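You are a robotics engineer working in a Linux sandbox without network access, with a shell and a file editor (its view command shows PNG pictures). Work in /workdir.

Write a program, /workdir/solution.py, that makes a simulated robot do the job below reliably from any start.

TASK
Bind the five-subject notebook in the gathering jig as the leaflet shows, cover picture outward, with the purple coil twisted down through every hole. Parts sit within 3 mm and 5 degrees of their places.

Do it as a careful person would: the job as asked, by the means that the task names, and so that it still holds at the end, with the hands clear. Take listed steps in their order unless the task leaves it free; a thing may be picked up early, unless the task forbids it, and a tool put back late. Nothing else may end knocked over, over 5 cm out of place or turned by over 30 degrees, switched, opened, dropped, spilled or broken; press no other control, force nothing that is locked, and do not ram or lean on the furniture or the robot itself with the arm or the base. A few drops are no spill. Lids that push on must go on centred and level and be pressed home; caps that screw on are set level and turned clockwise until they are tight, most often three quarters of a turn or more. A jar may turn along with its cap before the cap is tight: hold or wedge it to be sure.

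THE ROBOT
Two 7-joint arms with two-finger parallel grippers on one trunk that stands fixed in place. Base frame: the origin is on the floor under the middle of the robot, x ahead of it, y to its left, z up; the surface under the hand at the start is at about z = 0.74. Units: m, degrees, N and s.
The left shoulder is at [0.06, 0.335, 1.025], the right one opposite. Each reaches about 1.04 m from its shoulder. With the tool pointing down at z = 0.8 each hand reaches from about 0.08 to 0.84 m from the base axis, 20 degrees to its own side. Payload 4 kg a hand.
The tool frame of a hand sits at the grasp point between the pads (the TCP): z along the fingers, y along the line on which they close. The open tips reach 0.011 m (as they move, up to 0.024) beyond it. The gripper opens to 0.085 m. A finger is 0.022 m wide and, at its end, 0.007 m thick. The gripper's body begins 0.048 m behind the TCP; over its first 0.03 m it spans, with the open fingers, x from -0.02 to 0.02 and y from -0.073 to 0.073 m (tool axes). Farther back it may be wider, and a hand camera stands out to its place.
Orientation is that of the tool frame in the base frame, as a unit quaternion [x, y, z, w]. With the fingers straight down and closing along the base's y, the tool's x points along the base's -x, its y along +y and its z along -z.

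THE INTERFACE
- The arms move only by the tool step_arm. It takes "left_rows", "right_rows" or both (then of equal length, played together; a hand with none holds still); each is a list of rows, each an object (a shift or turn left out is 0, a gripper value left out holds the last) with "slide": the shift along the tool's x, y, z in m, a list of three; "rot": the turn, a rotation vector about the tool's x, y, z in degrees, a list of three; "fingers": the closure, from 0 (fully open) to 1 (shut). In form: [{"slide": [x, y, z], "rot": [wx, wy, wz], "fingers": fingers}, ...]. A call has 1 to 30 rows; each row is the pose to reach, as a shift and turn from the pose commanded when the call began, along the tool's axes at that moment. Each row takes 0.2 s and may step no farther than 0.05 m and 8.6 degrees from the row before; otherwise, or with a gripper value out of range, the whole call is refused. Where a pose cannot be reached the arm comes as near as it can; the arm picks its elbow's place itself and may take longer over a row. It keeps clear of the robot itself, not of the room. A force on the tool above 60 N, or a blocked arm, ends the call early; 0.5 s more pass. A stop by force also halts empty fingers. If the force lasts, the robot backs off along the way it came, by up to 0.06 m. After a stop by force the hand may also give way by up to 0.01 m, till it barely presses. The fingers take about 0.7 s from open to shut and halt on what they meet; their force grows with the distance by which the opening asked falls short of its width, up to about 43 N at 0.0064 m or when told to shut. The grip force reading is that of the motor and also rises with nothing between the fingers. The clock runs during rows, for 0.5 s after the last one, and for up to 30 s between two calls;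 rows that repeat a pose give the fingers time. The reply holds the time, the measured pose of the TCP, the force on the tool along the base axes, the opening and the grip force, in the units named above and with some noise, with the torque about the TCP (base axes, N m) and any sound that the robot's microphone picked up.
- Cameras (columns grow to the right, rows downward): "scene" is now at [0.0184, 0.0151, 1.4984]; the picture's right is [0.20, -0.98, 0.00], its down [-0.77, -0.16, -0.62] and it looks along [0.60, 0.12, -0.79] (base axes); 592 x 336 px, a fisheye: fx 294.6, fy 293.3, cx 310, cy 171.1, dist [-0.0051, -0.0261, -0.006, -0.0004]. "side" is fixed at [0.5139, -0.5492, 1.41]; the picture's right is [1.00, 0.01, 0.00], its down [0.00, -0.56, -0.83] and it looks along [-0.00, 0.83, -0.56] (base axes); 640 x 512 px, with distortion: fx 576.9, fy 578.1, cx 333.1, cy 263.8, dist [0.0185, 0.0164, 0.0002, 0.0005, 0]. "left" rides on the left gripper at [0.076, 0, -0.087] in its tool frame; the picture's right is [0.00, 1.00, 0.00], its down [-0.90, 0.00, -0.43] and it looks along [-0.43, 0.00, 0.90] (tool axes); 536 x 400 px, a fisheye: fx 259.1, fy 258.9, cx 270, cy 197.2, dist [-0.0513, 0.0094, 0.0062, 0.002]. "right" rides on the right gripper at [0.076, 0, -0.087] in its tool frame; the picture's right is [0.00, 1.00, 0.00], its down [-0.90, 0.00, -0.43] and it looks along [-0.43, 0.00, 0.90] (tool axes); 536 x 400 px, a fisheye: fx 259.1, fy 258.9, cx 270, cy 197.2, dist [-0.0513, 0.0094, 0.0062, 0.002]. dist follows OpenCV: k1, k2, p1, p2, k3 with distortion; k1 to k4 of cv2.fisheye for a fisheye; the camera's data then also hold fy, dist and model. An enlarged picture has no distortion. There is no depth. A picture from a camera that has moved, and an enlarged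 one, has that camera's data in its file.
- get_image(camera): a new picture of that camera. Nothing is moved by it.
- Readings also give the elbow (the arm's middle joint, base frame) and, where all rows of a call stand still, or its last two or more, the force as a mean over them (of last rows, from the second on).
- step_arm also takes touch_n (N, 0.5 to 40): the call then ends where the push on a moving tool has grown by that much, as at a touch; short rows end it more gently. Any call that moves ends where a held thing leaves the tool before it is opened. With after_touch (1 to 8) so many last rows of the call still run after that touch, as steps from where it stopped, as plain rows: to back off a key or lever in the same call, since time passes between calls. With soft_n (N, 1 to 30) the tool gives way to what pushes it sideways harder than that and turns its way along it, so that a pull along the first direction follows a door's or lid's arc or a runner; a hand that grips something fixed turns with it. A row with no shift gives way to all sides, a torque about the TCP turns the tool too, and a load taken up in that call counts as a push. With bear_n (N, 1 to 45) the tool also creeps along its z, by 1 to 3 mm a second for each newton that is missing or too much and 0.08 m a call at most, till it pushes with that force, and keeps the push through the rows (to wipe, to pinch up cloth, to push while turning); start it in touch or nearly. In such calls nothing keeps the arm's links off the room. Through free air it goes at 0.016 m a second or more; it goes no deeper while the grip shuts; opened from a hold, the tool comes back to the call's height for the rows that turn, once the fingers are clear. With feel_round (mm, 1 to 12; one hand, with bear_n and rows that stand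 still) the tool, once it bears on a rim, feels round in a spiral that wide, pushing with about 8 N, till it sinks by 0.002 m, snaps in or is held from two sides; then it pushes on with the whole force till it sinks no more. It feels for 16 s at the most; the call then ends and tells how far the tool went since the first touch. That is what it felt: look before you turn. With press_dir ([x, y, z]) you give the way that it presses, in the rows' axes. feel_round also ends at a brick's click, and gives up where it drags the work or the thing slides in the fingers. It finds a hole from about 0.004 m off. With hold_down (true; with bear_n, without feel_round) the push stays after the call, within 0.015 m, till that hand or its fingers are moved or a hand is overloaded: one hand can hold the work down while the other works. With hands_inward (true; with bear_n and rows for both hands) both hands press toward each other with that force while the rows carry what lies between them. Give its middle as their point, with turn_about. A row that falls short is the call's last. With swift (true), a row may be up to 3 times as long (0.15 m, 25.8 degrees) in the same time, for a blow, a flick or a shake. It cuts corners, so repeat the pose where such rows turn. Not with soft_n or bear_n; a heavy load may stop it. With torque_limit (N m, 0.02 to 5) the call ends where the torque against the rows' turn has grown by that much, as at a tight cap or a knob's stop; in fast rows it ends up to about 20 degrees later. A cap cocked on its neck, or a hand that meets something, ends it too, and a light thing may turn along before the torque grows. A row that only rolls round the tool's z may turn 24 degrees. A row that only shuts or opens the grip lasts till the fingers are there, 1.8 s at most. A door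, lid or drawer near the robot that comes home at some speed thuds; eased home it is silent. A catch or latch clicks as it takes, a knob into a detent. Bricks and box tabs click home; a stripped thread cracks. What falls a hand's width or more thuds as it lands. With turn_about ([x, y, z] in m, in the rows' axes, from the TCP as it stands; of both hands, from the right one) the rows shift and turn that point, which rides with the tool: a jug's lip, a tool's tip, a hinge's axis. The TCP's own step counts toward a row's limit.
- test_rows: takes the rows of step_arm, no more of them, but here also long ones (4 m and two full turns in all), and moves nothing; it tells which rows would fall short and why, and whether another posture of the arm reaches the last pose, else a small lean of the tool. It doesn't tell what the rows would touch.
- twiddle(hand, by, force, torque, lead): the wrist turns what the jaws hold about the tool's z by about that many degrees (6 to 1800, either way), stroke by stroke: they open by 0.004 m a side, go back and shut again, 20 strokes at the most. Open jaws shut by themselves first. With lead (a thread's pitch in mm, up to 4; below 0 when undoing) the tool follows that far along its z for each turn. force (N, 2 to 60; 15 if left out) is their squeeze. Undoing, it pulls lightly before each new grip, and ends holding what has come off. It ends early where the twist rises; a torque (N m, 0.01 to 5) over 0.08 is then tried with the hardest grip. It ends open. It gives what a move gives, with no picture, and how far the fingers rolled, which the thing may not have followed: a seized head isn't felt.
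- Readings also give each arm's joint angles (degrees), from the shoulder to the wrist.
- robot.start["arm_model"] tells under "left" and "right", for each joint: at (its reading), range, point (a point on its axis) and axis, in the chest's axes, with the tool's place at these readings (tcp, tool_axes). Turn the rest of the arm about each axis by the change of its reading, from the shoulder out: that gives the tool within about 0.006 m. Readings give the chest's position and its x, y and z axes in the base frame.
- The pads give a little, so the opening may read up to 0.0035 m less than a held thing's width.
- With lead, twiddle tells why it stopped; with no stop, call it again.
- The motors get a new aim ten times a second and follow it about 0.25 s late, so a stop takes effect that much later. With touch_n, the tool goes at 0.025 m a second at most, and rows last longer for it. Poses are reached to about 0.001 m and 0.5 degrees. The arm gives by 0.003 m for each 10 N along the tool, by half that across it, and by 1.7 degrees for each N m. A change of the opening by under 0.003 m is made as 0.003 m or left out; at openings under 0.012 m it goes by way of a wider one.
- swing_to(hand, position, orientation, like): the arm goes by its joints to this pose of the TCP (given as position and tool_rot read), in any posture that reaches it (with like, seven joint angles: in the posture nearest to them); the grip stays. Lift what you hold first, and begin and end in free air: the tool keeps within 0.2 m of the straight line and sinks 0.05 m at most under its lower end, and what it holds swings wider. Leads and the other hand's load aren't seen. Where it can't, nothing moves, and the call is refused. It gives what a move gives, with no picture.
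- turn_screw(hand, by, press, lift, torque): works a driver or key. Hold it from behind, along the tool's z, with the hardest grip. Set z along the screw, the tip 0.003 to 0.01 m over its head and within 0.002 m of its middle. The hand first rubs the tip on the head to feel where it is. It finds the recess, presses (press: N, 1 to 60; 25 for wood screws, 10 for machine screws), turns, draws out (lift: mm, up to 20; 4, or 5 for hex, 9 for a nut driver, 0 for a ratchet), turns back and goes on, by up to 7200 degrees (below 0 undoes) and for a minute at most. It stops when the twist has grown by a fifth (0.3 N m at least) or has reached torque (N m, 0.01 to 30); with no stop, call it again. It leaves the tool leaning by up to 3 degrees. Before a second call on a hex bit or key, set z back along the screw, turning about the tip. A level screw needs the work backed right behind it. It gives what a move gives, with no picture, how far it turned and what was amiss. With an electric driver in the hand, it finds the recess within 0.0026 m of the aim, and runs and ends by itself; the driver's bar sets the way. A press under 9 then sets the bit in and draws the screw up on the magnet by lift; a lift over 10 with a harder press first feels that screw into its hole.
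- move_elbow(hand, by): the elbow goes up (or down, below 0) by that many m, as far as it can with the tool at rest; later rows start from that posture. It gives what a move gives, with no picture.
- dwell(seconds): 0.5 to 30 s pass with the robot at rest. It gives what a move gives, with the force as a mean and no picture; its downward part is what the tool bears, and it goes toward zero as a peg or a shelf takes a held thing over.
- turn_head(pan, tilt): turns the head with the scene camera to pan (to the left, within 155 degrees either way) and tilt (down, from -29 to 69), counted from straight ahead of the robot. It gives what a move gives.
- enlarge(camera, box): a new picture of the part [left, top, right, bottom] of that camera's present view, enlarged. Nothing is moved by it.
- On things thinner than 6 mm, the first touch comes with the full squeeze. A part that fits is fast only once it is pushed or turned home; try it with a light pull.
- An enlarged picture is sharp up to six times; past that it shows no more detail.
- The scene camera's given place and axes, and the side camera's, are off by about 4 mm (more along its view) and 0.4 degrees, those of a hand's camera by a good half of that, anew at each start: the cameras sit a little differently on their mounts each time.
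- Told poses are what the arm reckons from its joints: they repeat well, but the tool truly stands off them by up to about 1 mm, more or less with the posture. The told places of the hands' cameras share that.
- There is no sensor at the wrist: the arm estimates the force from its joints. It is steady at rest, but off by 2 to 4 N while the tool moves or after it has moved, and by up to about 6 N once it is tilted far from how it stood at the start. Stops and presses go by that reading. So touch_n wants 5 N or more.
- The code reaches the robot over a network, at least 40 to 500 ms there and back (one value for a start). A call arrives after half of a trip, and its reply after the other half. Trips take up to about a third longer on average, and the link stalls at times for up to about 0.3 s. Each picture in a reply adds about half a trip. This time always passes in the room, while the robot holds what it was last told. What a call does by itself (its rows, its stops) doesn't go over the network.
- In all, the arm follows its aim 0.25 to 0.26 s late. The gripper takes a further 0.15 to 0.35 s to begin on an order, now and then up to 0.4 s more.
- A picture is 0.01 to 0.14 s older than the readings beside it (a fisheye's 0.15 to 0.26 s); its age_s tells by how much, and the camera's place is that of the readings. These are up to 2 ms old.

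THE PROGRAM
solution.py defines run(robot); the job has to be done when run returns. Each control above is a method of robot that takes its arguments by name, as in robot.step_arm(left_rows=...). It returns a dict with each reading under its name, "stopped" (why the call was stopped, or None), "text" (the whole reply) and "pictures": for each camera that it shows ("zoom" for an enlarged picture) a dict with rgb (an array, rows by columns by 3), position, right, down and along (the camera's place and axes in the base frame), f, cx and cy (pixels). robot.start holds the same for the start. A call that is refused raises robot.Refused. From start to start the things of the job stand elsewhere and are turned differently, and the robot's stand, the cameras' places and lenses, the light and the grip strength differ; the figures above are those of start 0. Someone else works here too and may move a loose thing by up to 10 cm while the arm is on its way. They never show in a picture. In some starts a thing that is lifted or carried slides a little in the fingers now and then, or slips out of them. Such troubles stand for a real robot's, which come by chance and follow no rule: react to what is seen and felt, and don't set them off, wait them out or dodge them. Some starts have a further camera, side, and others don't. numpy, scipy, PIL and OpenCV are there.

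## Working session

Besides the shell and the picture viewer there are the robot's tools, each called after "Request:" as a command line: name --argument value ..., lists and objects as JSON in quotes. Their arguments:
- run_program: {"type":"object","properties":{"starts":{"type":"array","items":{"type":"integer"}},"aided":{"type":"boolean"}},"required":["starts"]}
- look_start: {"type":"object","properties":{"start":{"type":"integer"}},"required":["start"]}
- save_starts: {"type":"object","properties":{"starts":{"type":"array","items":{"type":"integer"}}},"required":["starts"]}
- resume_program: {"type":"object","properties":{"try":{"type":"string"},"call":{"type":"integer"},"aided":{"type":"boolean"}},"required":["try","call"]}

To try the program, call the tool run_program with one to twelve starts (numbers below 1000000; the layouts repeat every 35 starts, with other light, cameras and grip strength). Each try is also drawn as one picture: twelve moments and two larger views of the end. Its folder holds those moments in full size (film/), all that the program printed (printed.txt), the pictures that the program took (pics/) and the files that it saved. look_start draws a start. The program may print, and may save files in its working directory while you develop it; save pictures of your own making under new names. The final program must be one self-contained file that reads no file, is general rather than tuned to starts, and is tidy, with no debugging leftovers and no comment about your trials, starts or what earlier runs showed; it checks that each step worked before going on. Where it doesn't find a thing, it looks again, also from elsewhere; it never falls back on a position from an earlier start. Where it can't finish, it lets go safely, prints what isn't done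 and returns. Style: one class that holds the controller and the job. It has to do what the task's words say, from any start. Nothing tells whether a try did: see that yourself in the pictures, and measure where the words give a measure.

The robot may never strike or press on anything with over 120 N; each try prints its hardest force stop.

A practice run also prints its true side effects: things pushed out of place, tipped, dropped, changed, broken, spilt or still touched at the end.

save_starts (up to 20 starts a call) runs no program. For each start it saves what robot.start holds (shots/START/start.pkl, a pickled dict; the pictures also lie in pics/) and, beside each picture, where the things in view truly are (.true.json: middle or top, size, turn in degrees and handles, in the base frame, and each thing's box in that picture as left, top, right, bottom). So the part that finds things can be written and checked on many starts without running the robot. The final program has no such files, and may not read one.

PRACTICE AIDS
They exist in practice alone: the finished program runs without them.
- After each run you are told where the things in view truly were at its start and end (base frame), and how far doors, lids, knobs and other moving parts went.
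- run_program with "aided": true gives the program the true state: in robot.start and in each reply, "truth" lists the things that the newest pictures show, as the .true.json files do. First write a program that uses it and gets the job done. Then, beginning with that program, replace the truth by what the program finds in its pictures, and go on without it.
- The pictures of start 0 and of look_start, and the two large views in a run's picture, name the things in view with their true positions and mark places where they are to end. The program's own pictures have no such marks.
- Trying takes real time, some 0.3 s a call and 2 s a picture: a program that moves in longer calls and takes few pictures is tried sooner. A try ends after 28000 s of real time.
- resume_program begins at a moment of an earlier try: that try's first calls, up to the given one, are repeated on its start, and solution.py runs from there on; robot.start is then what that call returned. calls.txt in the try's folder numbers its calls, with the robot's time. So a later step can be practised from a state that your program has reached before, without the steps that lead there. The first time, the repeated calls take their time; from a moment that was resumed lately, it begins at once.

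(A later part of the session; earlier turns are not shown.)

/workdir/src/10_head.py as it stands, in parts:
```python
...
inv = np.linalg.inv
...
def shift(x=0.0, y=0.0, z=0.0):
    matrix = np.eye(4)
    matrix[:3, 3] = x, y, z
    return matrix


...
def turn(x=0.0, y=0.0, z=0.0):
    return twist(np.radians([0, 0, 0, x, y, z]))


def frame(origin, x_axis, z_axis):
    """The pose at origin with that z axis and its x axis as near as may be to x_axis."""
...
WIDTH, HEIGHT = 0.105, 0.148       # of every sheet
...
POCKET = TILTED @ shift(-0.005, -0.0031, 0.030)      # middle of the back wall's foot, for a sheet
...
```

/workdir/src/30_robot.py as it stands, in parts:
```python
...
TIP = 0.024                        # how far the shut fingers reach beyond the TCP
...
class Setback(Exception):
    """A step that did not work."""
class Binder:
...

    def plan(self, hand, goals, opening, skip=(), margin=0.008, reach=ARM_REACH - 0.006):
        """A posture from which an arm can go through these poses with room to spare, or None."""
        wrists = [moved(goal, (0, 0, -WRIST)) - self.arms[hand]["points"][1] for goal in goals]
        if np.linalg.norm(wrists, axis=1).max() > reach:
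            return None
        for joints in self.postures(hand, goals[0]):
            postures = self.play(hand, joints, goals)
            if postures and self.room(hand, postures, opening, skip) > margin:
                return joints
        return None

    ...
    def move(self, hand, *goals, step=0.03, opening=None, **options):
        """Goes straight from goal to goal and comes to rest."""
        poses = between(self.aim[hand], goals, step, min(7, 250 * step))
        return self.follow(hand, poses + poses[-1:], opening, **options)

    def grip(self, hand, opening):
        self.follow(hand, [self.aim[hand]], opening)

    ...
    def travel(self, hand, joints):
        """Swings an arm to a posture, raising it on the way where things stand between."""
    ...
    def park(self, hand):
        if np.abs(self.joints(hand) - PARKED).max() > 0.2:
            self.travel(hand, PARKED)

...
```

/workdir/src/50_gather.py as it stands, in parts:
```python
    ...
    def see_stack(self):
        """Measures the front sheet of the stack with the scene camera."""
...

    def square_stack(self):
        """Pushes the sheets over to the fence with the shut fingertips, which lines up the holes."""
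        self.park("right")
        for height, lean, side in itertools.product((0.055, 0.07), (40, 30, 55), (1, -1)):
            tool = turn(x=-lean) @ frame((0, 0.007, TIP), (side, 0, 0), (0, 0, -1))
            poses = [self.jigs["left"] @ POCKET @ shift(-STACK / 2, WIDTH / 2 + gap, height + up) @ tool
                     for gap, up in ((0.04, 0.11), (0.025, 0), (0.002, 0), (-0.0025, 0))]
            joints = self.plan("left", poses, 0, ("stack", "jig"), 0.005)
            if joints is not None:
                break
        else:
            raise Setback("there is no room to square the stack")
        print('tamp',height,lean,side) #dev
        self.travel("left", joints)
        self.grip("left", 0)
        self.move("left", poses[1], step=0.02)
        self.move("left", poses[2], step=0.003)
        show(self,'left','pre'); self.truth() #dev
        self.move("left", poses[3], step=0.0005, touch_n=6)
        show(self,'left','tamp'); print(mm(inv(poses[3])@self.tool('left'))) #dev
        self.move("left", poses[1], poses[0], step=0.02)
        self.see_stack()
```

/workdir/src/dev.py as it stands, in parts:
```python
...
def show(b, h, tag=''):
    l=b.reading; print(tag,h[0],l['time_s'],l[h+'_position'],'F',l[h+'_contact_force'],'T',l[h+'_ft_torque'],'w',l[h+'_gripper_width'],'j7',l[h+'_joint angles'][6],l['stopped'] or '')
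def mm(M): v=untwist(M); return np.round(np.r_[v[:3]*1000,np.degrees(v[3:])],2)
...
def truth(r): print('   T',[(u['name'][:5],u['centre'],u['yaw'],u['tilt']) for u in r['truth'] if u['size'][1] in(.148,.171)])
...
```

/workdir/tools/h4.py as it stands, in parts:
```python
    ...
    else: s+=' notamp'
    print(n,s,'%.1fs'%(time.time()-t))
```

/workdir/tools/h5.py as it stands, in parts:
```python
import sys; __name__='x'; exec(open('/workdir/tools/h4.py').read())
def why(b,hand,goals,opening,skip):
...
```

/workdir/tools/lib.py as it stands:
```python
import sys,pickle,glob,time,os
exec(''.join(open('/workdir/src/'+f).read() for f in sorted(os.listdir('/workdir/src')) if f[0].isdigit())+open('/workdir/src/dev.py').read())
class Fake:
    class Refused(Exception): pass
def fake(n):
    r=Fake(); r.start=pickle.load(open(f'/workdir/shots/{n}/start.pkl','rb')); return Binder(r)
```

View /workdir/v/a.png

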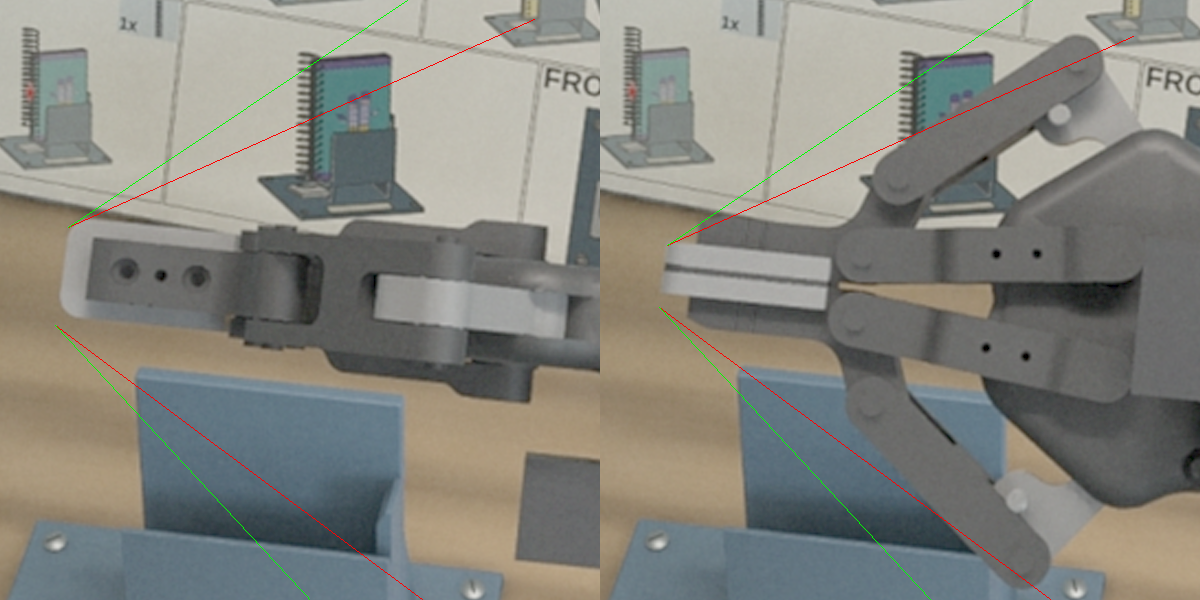

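```bash
cd /workdir; python3 - <<'EOF'
p='src/30_robot.py'; s=open(p).read()
s=s.replace("margin=0.008, reach","margin=0.005, reach")
open(p,'w').write(s)
p='src/50_gather.py'; s=open(p).read()
s=s.replace("0.044","0.042")
a=s.index("    def square_stack")
s=s[:a]+'''    def plan_tamp(self):
        """A posture and the tool's poses for two pushes on the stack's left edge, one on its
        rear sheets and one on its front ones."""
        for lean, camera_side in itertools.product((25, 35, 18), (1, -1)):
            tool = turn(x=-lean) @ frame((0, 0.011, TIP), (0, camera_side, 0), (0, 0, -1))
            pushes = [[self.jigs["left"] @ POCKET @ shift(x, WIDTH / 2 + gap, height) @ tool
                       for gap, height in ((0.04, 0.16), (0.028, 0.05), (0.002, 0.05), (-0.002, 0.05))]
                      for x in (-0.0045, -0.012)]
            joints = self.plan("left", pushes[0] + pushes[1][1:], 0, ("stack", "jig"), 0.002)
            if joints is not None:
                print('tamp',lean,camera_side) #dev
                return joints, pushes
        raise Setback("there is no room to square the stack")

    def square_stack(self):
        """Pushes the sheets over to the fence with the shut fingertips, which lines up the holes."""
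        self.park("right")
        joints, pushes = self.plan_tamp()
        self.travel("left", joints)
        self.grip("left", 0)
        for above, beside, near, home in pushes:
            self.move("left", beside, step=0.02)
            self.move("left", near, step=0.003, touch_n=8)
            show(self,'left','pre') #dev
            self.move("left", home, step=0.0005, touch_n=6)
            show(self,'left','tamp'); print(mm(inv(self.jig@POCKET)@self.tool('left')@inv(home)@self.jig@POCKET)); self.truth() #dev
            self.move("left", beside, step=0.01)
        self.move("left", above, step=0.02)
        self.see_stack()
'''
open(p,'w').write(s)
p='tools/h4.py'; s=open(p).read()
a=s.index("    for height, lean"); b=s.index("    print(n,s,")
s=s[:a]+'''    try: b.plan_tamp()
    except Setback: s+=' notamp'
'''+s[b:]
open(p,'w').write(s)
EOF
python3 tools/h4.py | paste - - 
```

```text
tamp 25 1	0  l0/15 l0/30 l22/30 l0/15 l0/15 l10/15 l0/15 0.4s
tamp 25 1	1  l10/30 l0/30 r-60/15 l5/30 l0/30 l22/30 l0/30 3.6s
tamp 25 1	2  l45/30 l0/45 r-45/30 l0/45 l10/30 r-45/30 r-60/15 2.9s
tamp 25 1	3  l10/15 l0/15 r-45/15 l0/15 l0/15 l22/15 l0/15 0.4s
tamp 25 1	4  l30/15 l0/30 r-45/30 l0/15 l10/15 r-30/30 l0/15 0.5s
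tamp 25 1	5  l0/15 l-15/30 l10/15 l0/15 l0/15 l0/15 l0/15 0.4s
tamp 25 1	6  l0/15 l0/15 l30/15 l0/15 l0/15 l15/15 l0/15 0.4s
tamp 25 1	7  l0/15 l0/15 l10/15 l0/15 l0/15 l0/15 l0/15 0.4s
tamp 25 1	8  l0/15 l5/30 l22/15 l0/15 l0/15 l10/15 l0/15 1.3s
tamp 25 1	9  l0/15 l0/15 l22/15 l0/15 l0/15 l10/15 l0/15 0.4s
tamp 25 1	10  l5/15 l-15/30 l30/15 l0/15 l0/15 l15/15 l0/15 0.4s
tamp 25 1	11  l5/30 l-15/45 l22/15 l0/30 l0/30 l5/30 l0/30 0.5s
tamp 25 1	12  l15/30 PULL l0/45 r-45/30 l0/45 l10/30 l45/30 l0/30 3.0s
tamp 25 1	13  l0/15 l0/15 l10/15 l0/15 l0/15 l0/15 l0/15 0.4s
tamp 25 1	14  l0/15 l0/15 r-30/15 l0/15 l0/15 l15/30 l0/15 0.7s
tamp 25 1	15  l5/15 l0/15 l22/15 l0/15 l0/15 l10/15 l0/15 0.4s
tamp 25 1	16  l0/15 l0/15 l15/15 l0/15 l0/15 l0/15 l0/15 0.4s
tamp 25 1	17  l10/30 l5/30 r-60/15 l0/45 l0/30 l22/15 l0/30 1.2s
tamp 25 1	18  l15/30 l0/45 l45/30 l0/45 l10/30 l30/30 l0/30 4.1s
tamp 25 1	19  l15/15 PULL l0/30 l30/30 l0/15 l10/15 l15/30 l0/15 0.6s
```

```bash
cd /workdir; ls; ls src tools; cat mk.sh; cat src/10_head.py src/20_vision.py
```

```text
mk.sh
pics
runs
shots
solution.py
src
start0
tools
v
src:
10_head.py
20_vision.py
30_robot.py
40_survey.py
50_gather.py
60_thread.py
dev.py
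x1.py
x10.py
x11.py
x12.py
x2.py
x3.py
x4.py
x5.py
x6.py
x7.py
x8.py
x9.py
y1.py
y2.py

tools:
exp1.py
fit.py
g1.py
g2.py
g3.py
g4.py
geo.py
h1.py
h2.py
h3.py
h4.py
h5.py
jigfit.npy
jigs.npy
kin.py
lib.py
ml6.npy
mont.py
run1.py
t1.py
t10.py
t2.py
t3.py
t4.py
t5.py
t6.py
t7.py
t8.py
t9.py
xlib.py
#!/bin/bash
cd /workdir/src; cat 10_head.py 20_vision.py 30_robot.py "$@" > ../solution.py; date
"""Gathers the five-subject notebook in its jig and twists the coil down through the holes.

Poses are 4 x 4 matrices in the base frame; lengths are in metres, angles in degrees. The frames
of the jig, the racks and the sheets have x toward their back, y to their left and z up.
"""
import itertools

import cv2
import numpy as np
from scipy.optimize import linear_sum_assignment
from scipy.spatial import ConvexHull
from scipy.spatial.transform import Rotation

HANDS = ("left", "right")
inv = np.linalg.inv


# ---------------------------------------------------------------- geometry

def shift(x=0.0, y=0.0, z=0.0):
    matrix = np.eye(4)
    matrix[:3, 3] = x, y, z
    return matrix


def twist(vector):
    """The pose given by a shift and a rotation vector (radians)."""
    matrix = shift(*vector[:3])
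    matrix[:3, :3] = cv2.Rodrigues(np.array(vector[3:], float))[0]
    return matrix


def untwist(matrix):
    return np.r_[matrix[:3, 3], Rotation.from_matrix(matrix[:3, :3]).as_rotvec()]


def turn(x=0.0, y=0.0, z=0.0):
    return twist(np.radians([0, 0, 0, x, y, z]))


def frame(origin, x_axis, z_axis):
    """The pose at origin with that z axis and its x axis as near as may be to x_axis."""
    z = np.array(z_axis, float) / np.linalg.norm(z_axis)
    y = np.cross(z, x_axis)
    y /= np.linalg.norm(y)
    matrix = shift(*origin)
    matrix[:3, :3] = np.stack([np.cross(y, z), y, z], 1)
    return matrix


def moved(matrix, points):
    return np.asarray(points) @ matrix[:3, :3].T + matrix[:3, 3]


def apart(a, b):
    """The distance and the angle between two poses."""
    gap = untwist(inv(a) @ b)
    return np.linalg.norm(gap[:3]), np.degrees(np.linalg.norm(gap[3:]))


def between(start, goals, step, angle):
    """Poses from start through all goals, at most that step and that angle apart."""
    poses = []
    for goal in goals:
        distance, turned = apart(start, goal)
        count = int(max(distance / step, turned / angle)) + 1
        gap = untwist(inv(start) @ goal)
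        poses += [start @ twist(gap * (i + 1) / count) for i in range(count)]
        start = goal
    return poses


def prism(profile, y0, y1, place=np.eye(4)):
    """The corners of a convex (x, z) profile drawn out along y."""
    return moved(place, [(x, y, z) for y in (y0, y1) for x, z in profile])


def box(x0, x1, y0, y1, z0, z1, place=np.eye(4)):
    return prism([(x0, z0), (x1, z0), (x1, z1), (x0, z1)], y0, y1, place)


def planes_of(corners):
    return np.unique(np.round(ConvexHull(corners).equations, 7), axis=0)


def circle(radius, count, place):
    angles = np.linspace(0, 2 * np.pi, count + 1)
    return moved(place, np.stack([np.cos(angles), np.sin(angles), 0 * angles], 1) * radius)


def shape(prisms, markings=(), spacing=0.003):
    """Points along the edges of some prisms and along marked lines, with their tangents, the
    normals of the two faces that meet at each, and the prisms as solids."""
    points, tangents, faces, solids = [], [], [], []

    def sample(a, b, normals):
        length = np.linalg.norm(b - a)
        count = max(1, int(length / spacing))
        points.extend(a + (b - a) * (i + 0.5) / count for i in range(count))
        tangents.extend([(b - a) / length] * count)
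        faces.extend([normals] * count)

    for corners in prisms:
        planes = planes_of(corners)
        solids.append(planes)
        n = len(corners) // 2
        for i in range(n):
            j = (i + 1) % n
            for a, b in corners[[(i, j), (n + i, n + j), (i, n + i)], :]:
                nearest = np.argsort(np.abs(planes @ np.r_[(a + b) / 2, 1]))
                sample(a, b, planes[nearest[:2], :3])
    for line in markings:
        for a, b in zip(line, line[1:]):
            sample(a, b, np.zeros((2, 3)))
    return {"points": np.array(points), "tangents": np.array(tangents), "faces": np.array(faces),
            "solids": solids, "wire": False}


def joined(*parts):
    """One shape made of several, each given with its pose."""
    return {"points": np.concatenate([moved(pose, part["points"]) for part, pose in parts]),
            "tangents": np.concatenate([part["tangents"] @ pose[:3, :3].T for part, pose in parts]),
            "faces": np.concatenate([part["faces"] @ pose[:3, :3].T for part, pose in parts]),
            "solids": [planes @ inv(pose) for part, pose in parts for planes in part["solids"]],
            "wire": False}


def blocked(points, eye, solids):
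    """Which points have one of the solids between them and the eye."""
    hidden = np.zeros(len(points), bool)
    for planes in solids:
        depth = points @ planes[:, :3].T + planes[:, 3] + 0.0003
        slope = (eye - points) @ planes[:, :3].T
        reach = -depth / np.where(slope == 0, 1e-12, slope)
        enters = np.where(slope < 0, reach, 0).max(1).clip(0)
        leaves = np.where(slope >= 0, reach, 1).min(1).clip(None, 1)
        hidden |= enters < leaves
    return hidden


# ---------------------------------------------------------------- the things of the job

TABLE = 0.74
LEAN = 10.0                        # the pocket of the jig and the slots of the racks lean back
WIDTH, HEIGHT = 0.105, 0.148       # of every sheet
HOLE_Y, TOP_HOLE, HOLES = 0.0447, 0.1410, 15
PITCH, COIL_RADIUS, TURNS = 0.00967, 0.01395, 17.5
COIL_LENGTH = PITCH * TURNS
THICKNESS = {"back board": 0.0018, "green": 0.0024, "blue": 0.0024, "pink": 0.0024,
             "yellow": 0.0024, "white": 0.0024, "cover": 0.0018}
ORDER = tuple(THICKNESS)           # as the leaflet shows them, from the back to the front
STACK = sum(THICKNESS.values())
COLOURS = {"back board": (-0.12, 0.12, 0.13), "green": (-0.17, 0.01, -0.51),     # as tones, less
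           "blue": (0.16, -0.5, 0.14), "pink": (0.02, 0.2, 0.65),                # their mean
           "yellow": (0.06, 0.77, -0.45), "white": (0.36, -0.05, 0.2),
           "cover": (-0.32, -0.55, -0.16)}

TILTED = turn(y=LEAN)
POCKET = TILTED @ shift(-0.005, -0.0031, 0.030)      # middle of the back wall's foot, for a sheet
POCKET_DEPTH, FRONT_WALL, PAD = 0.0173, 0.0593, -0.013
SPINE = shift(-STACK / 2, HOLE_Y + 0.0126, 0)        # the axis of the bound coil, in the pocket
SLOTS = {"left": (-0.021, 0.041, 0.103), "right": (-0.083, -0.021, 0.041, 0.103)}
PEG = shift(-0.097, 0, 0.0128)                       # the coil's foot, in the left rack


def slot_place(slot):
    """Where a sheet stands in a rack."""
    return shift(slot, 0, 0.089) @ TILTED @ shift(0.001, 0, -HEIGHT / 2)


def jig_shape():
    fence = [(-0.06, 0.03), (-0.0556, 0.03), (-0.0556, 0.0995), (-0.0584, 0.1044), (-0.06, 0.1044)]
    front = [(-0.0284, 0.03), (-0.0223, 0.03), (-0.0223, 0.0809), (-0.0263, 0.0893),
             (-0.0284, 0.0893)]
    prisms = [box(-0.0547, 0.0547, -0.087, 0.087, 0, 0.006),
              box(-0.005, 0.0007, -0.06, 0.0277, 0.03, 0.1339, TILTED),
              prism(front, -0.06, 0.0277, TILTED),
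              box(-0.0284, 0.0007, -0.06, 0.0338, 0.0242, 0.03, TILTED),
              prism(fence, 0.005, 0.0224, TILTED @ turn(z=90)),
              box(-0.0317, 0.0057, 0.0342, 0.0738, 0.014, 0.017, TILTED)]
    label = np.array([(-0.0508, -0.0473), (-0.0347, -0.0473), (-0.0347, 0.0426),
                      (-0.0508, 0.0426), (-0.0508, -0.0473)])
    screws = [circle(0.0046, 8, shift(x, y, 0.0065))
              for x in (-0.045, 0.045) for y in (-0.0777, 0.0777)]
    return shape(prisms, [np.c_[label, [0.0063] * 5]] + screws)


def sheet_shape(thickness):
    """A sheet, or a stack of them, whose origin is the middle of its lower back edge."""
    holes = [circle(0.0025, 6, shift(-thickness, HOLE_Y, TOP_HOLE - i * PITCH) @ turn(y=90))
             for i in range(HOLES)]
    return shape([box(-thickness, 0, -WIDTH / 2, WIDTH / 2, 0, HEIGHT)], holes)


def lip(slot):
    """The solid that hides the foot of a sheet in a rack."""
    return planes_of(box(-0.012, 0.004, -0.06, 0.06, -0.004, 0.014, slot_place(slot)))


def rack_shape(slots):
    """A rack with sheets in these slots."""
    rack = joined((shape([box(-0.125, 0.125, -0.06, 0.06, 0, 0.012)]), np.eye(4)),
                  *[(sheet_shape(0.002), slot_place(slot)) for slot in slots])
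    rack["solids"] += [lip(slot) for slot in slots]
    return rack


def helix(turns):
    """Points and tangents of the coil's wire; its lower tip lies on the x axis."""
    angle = 2 * np.pi * np.asarray(turns, float)
    cos, sin = COIL_RADIUS * np.cos(angle), COIL_RADIUS * np.sin(angle)
    tangents = np.stack([-sin, cos, 0 * angle + PITCH / (2 * np.pi)], 1)
    return (np.stack([cos, sin, PITCH * angle / (2 * np.pi)], 1),
            tangents / np.linalg.norm(tangents, axis=1, keepdims=True))


def coil_shape():
    points, tangents = helix(np.arange(0.05, TURNS, 0.05))
    return {"points": points, "tangents": tangents, "solids": [], "wire": True}


def track(phase):
    """The coil's pose on the spine once its tip has gone round to that angle; clockwise is down,
    and at -90 the tip is in the middle of the top hole."""
    return shift(z=TOP_HOLE + (phase + 90) / 360 * PITCH) @ turn(z=phase)


JIG, COIL = jig_shape(), coil_shape()
SHEETS = {name: sheet_shape(thickness) for name, thickness in THICKNESS.items()}


# ---------------------------------------------------------------- pictures

WIRE_TONE = np.array([-0.5, 0, 1])           # the coil's wire is dark and purple


def pixels(shot, points):
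    """Where points given in the camera's axes fall in its picture."""
    x, y, z = np.moveaxis(points, -1, 0)
    if shot.get("model") == "fisheye":
        radius = np.hypot(x, y) + 1e-9
        angle = np.arctan2(radius, z)
        scale = angle * np.polyval(np.r_[shot["dist"][::-1], 1], angle * angle) / radius
    else:
        scale = 1 / np.maximum(z, 1e-3)
    return np.stack([shot["f"] * x * scale + shot["cx"],
                     shot.get("fy", shot["f"]) * y * scale + shot["cy"]], -1)


def sampled(image, where):
    where = where.astype(np.float32)
    return cv2.remap(image, where[..., 0], where[..., 1], cv2.INTER_LINEAR,
                     borderMode=cv2.BORDER_REPLICATE)


def tones(rgb):
    """Brightness, red over blue, and red and blue over green, as logarithms."""
    red, green, blue = np.moveaxis(np.log(cv2.GaussianBlur(np.float32(rgb), (0, 0), 0.8) + 20), 2, 0)
    return np.dstack([(red + green + blue) / 3, red - blue, red + blue - 2 * green])


def profiles(shot, centres, normals, offsets):
    """The tones across lines in a picture, averaged a little along them."""
    across = centres[:, None] + offsets[:, None] * normals[:, None]
    along = (normals[:, ::-1] * [1, -1])[:, None]
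    return sum(sampled(shot["tones"], across + k * along) for k in (-2, -1, 0, 1, 2)) / 5


def find_marks(shot, centres, normals, reach, wire):
    """How far along each normal the clearest edge lies, and how clear it is (0 to 1). With wire,
    a width in pixels, it looks for a purple line instead."""
    side = max(3, round(2 * wire)) if wire else 1
    count = int(2 * reach) + side + 2
    offsets = np.arange(-count, count + 1) / 2
    tone = profiles(shot, centres, normals, offsets)
    if wire:
        purple = cv2.GaussianBlur(np.float32(tone @ WIRE_TONE), (0, 1), wire / 2)
        strength = purple[:, side:-side] - (purple[:, :-2 * side] + purple[:, 2 * side:]) / 2
    else:
        strength = np.linalg.norm((tone[:, 2:] - tone[:, :-2]) * [1.5, 1.5, 1.0], axis=2)
    offsets = offsets[side + 1:-side - 1]
    before, middle, after = strength[:, :-2], strength[:, 1:-1], strength[:, 2:]
    score = middle * np.exp(-(offsets / reach) ** 2) * ((middle > before) & (middle >= after))
    best = np.arange(len(centres)), score.argmax(1)
    bend = np.minimum(before[best] - 2 * middle[best] + after[best], -1e-9)
    found = offsets[best[1]] + np.clip((before[best] - after[best]) / (4 * bend), -0.5, 0.5)
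    return found, np.clip((middle[best] - 0.04) / 0.16, 0, 1) * (score[best] > 0)


def body(form, pose, give=(0, 0, 0, 0, 0, 0)):
    """A shape at a pose, which a fit may change by about give (mm and degrees, in its axes)."""
    return dict(form, pose=pose, give=np.r_[np.array(give[:3]) / 1000, np.radians(give[3:])])


def shaded(points, eye, balls):
    """Which points have one of the balls between them and the eye."""
    lengths = np.linalg.norm(points - eye, axis=1, keepdims=True)
    centres = balls[:, :3] - eye
    abreast = (points - eye) / lengths @ centres.T
    nearest = abreast.clip(0, lengths)
    return ((centres ** 2).sum(1) + nearest * (nearest - 2 * abreast) < balls[:, 3] ** 2).any(1)


def in_view(shot, eye, thing, others, outline=False):
    """The points of a body that a camera at eye sees: their numbers, their pixels, the normals
    of their lines in the picture and the pixels to a metre there."""
    local = inv(eye) @ thing["pose"]
    points = moved(local, thing["points"])
    centres = pixels(shot, points)
    along = pixels(shot, moved(local, thing["points"] + 1e-4 * thing["tangents"])) - centres
    length = np.linalg.norm(along, axis=1) + 1e-12
    scale = shot["f"] / np.maximum(points[:, 2], 1e-3)
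    size = np.array(shot["rgb"].shape[1::-1])
    seen = (length > 3e-5 * scale) & (centres > 5).all(1) & (centres < size - 6).all(1)
    if outline and not thing["wire"]:
        sight = thing["points"] - inv(local)[:3, 3]
        seen &= np.einsum("nfi,ni->nf", thing["faces"], sight).prod(1) < 0
    seen &= ~shaded(moved(thing["pose"], thing["points"]), eye[:3, 3], shot["arms"])
    for other in list(others) + shot["screens"]:
        into = inv(other["pose"])
        seen[seen] = ~blocked(moved(into @ thing["pose"], thing["points"][seen]),
                              moved(into, eye[:3, 3]), other["solids"])
    normals = along[:, ::-1] * [-1, 1] / length[:, None]
    return np.flatnonzero(seen), centres[seen], normals[seen], scale[seen]


def fit(shots, things, reaches, screens=(), mounts=None):
    """Moves the bodies, and the cameras by their give, till the bodies' edges lie on those in
    the pictures. reaches (mm) tells how far edges are looked for, round by round; screens only
    hide things. With mounts, a give for each camera, their shared errors are fitted and returned.
    Each body gets its new pose and, as support, the share of its points that met an edge."""
    mounts = mounts or {}
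    gives = [item["give"] for item in things + shots] + list(mounts.values())
    prior = 1 / np.maximum(np.concatenate(gives), 1e-8) ** 2
    change = np.zeros((len(gives), 6))
    starts = [thing["pose"] for thing in things]
    slots = [[len(things) + i] + [len(things) + len(shots) + k
                                  for k, name in enumerate(mounts) if name == shot["camera"]]
             for i, shot in enumerate(shots)]

    def eye(i):
        return shots[i]["eye"] @ twist(change[slots[i]].sum(0))

    for reach in reaches:
        marks, met = [], np.zeros((len(things), 2))
        for (i, shot), (j, thing) in itertools.product(enumerate(shots), enumerate(things)):
            seen, centres, normals, scale = in_view(shot, eye(i), thing, things + list(screens),
                                                    outline=reach > 1.2)
            if len(seen) < 4:
                continue
            per_mm = np.median(scale) / 1000
            found, clear = find_marks(shot, centres, normals, max(1.5, reach * per_mm),
                                      1.4 * per_mm * thing["wire"])
            marks.append((i, j, thing["points"][seen], normals, centres + normals * found[:, None],
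                          scale, clear / (1 + 1 / per_mm) ** 2))
            met[j] += np.sum((clear > 0.05) & (np.abs(found) < 0.6 + 0.3 * per_mm)), len(seen)
        for _ in range(3):
            normal, slope = np.diag(prior), prior * change.ravel()
            for i, j, points, normals, targets, scale, weight in marks:
                local = inv(eye(i)) @ things[j]["pose"]
                at = moved(local, points)
                error = ((pixels(shots[i], at) - targets) * normals).sum(1) / scale
                push = np.c_[normals, -(normals * at[:, :2]).sum(1) / at[:, 2]]
                own = push @ local[:3, :3]
                rates = np.zeros((len(points),) + change.shape)
                rates[:, j] = np.c_[own, np.cross(points, own)]
                rates[:, slots[i]] = -np.c_[push, np.cross(at, push)][:, None]
                rates = rates.reshape(len(points), -1)
                weight = weight / (1 + (error / (0.0003 * reach)) ** 2) / (0.0006 * reach) ** 2
                normal += rates.T @ (rates * weight[:, None])
                slope += rates.T @ (error * weight)
            change -= np.linalg.solve(normal, slope).reshape(change.shape)
            for thing, start, step in zip(things, starts, change):
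                thing["pose"] = start @ twist(step)
    for thing, (hits, count) in zip(things, met):
        thing["support"] = hits / max(count, 30)
    for i, shot in enumerate(shots):
        shot["eye"] = eye(i)
    return dict(zip(mounts, map(twist, change[len(things) + len(shots):])))


def search(shot, form, middle, span, yaws, avoid=None):
    """Tries a shape all over the table within span of the middle, at these yaws, and gives the
    pose at which its outline runs best along the picture's edges. It stays 0.1 m from avoid."""
    across, down = (cv2.Sobel(shot["tones"], cv2.CV_32F, *way, scale=1 / 8) for way in ((1, 0), (0, 1)))
    grain = np.dstack([(across ** 2 - down ** 2).sum(2), 2 * (across * down).sum(2)])
    grain /= (across ** 2 + down ** 2).sum(2, keepdims=True) + 0.03 ** 2
    grain = cv2.GaussianBlur(grain, (0, 0), 1.0)
    steps = np.arange(-span, span + 0.001, 0.004)
    spots = np.array([(middle[0] + x, middle[1] + y, TABLE) for x in steps for y in steps])
    if avoid is not None:
        spots = spots[np.linalg.norm(spots - avoid, axis=1) > 0.1]
    into, best = inv(shot["eye"]), (-1, None)
    for yaw in yaws:
        thing = body(form, shift(middle[0], middle[1], TABLE) @ turn(z=yaw))
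        seen, _, normals, _ = in_view(shot, shot["eye"], thing, [thing], outline=True)
        seen, (x, y) = seen[::3], normals[::3].T
        if len(seen) > 10:
            points = moved(into, spots)[:, None] + form["points"][seen] @ (into @ turn(z=yaw))[:3, :3].T
            scores = (sampled(grain, pixels(shot, points)) * np.c_[x * x - y * y, 2 * x * y]).sum(2).mean(1)
            if scores.max() > best[0]:
                best = scores.max(), shift(*spots[scores.argmax()]) @ turn(z=yaw)
    return best


def colour_of(shot, pose):
    """The tones of the upper part of a sheet's face, or None where an arm hides it."""
    face = moved(pose, [(0, y, z) for y in np.linspace(-0.04, 0.03, 8)
                        for z in np.linspace(0.108, 0.138, 6)])
    face = face[~shaded(face, shot["eye"][:3, 3], shot["arms"])]
    if len(face) < 8:
        return None
    return np.median(sampled(shot["tones"], pixels(shot, moved(inv(shot["eye"]), face[None]))), (0, 1))


def wire_strength(shots, pose, turns, screens=()):
    """How clearly the pictures show the coil's wire at these turns; nan where none sees it."""
    points, tangents = helix(turns)
    wire = dict(COIL, pose=pose, points=points, tangents=tangents)
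    total, count = np.zeros(len(points)), np.zeros(len(points))
    for shot in shots:
        seen, centres, normals, scale = in_view(shot, shot["eye"], wire, screens)
        if len(seen):
            width = max(1.5, 0.0014 * np.median(scale))
            purple = profiles(shot, centres, normals, np.array([-width, 0, width])) @ WIRE_TONE
            total[seen] += np.clip(purple[:, 1] - purple[:, ::2].mean(1), -0.1, 0.4)
            count[seen] += 1
    return total / np.where(count > 0, count, np.nan)
```

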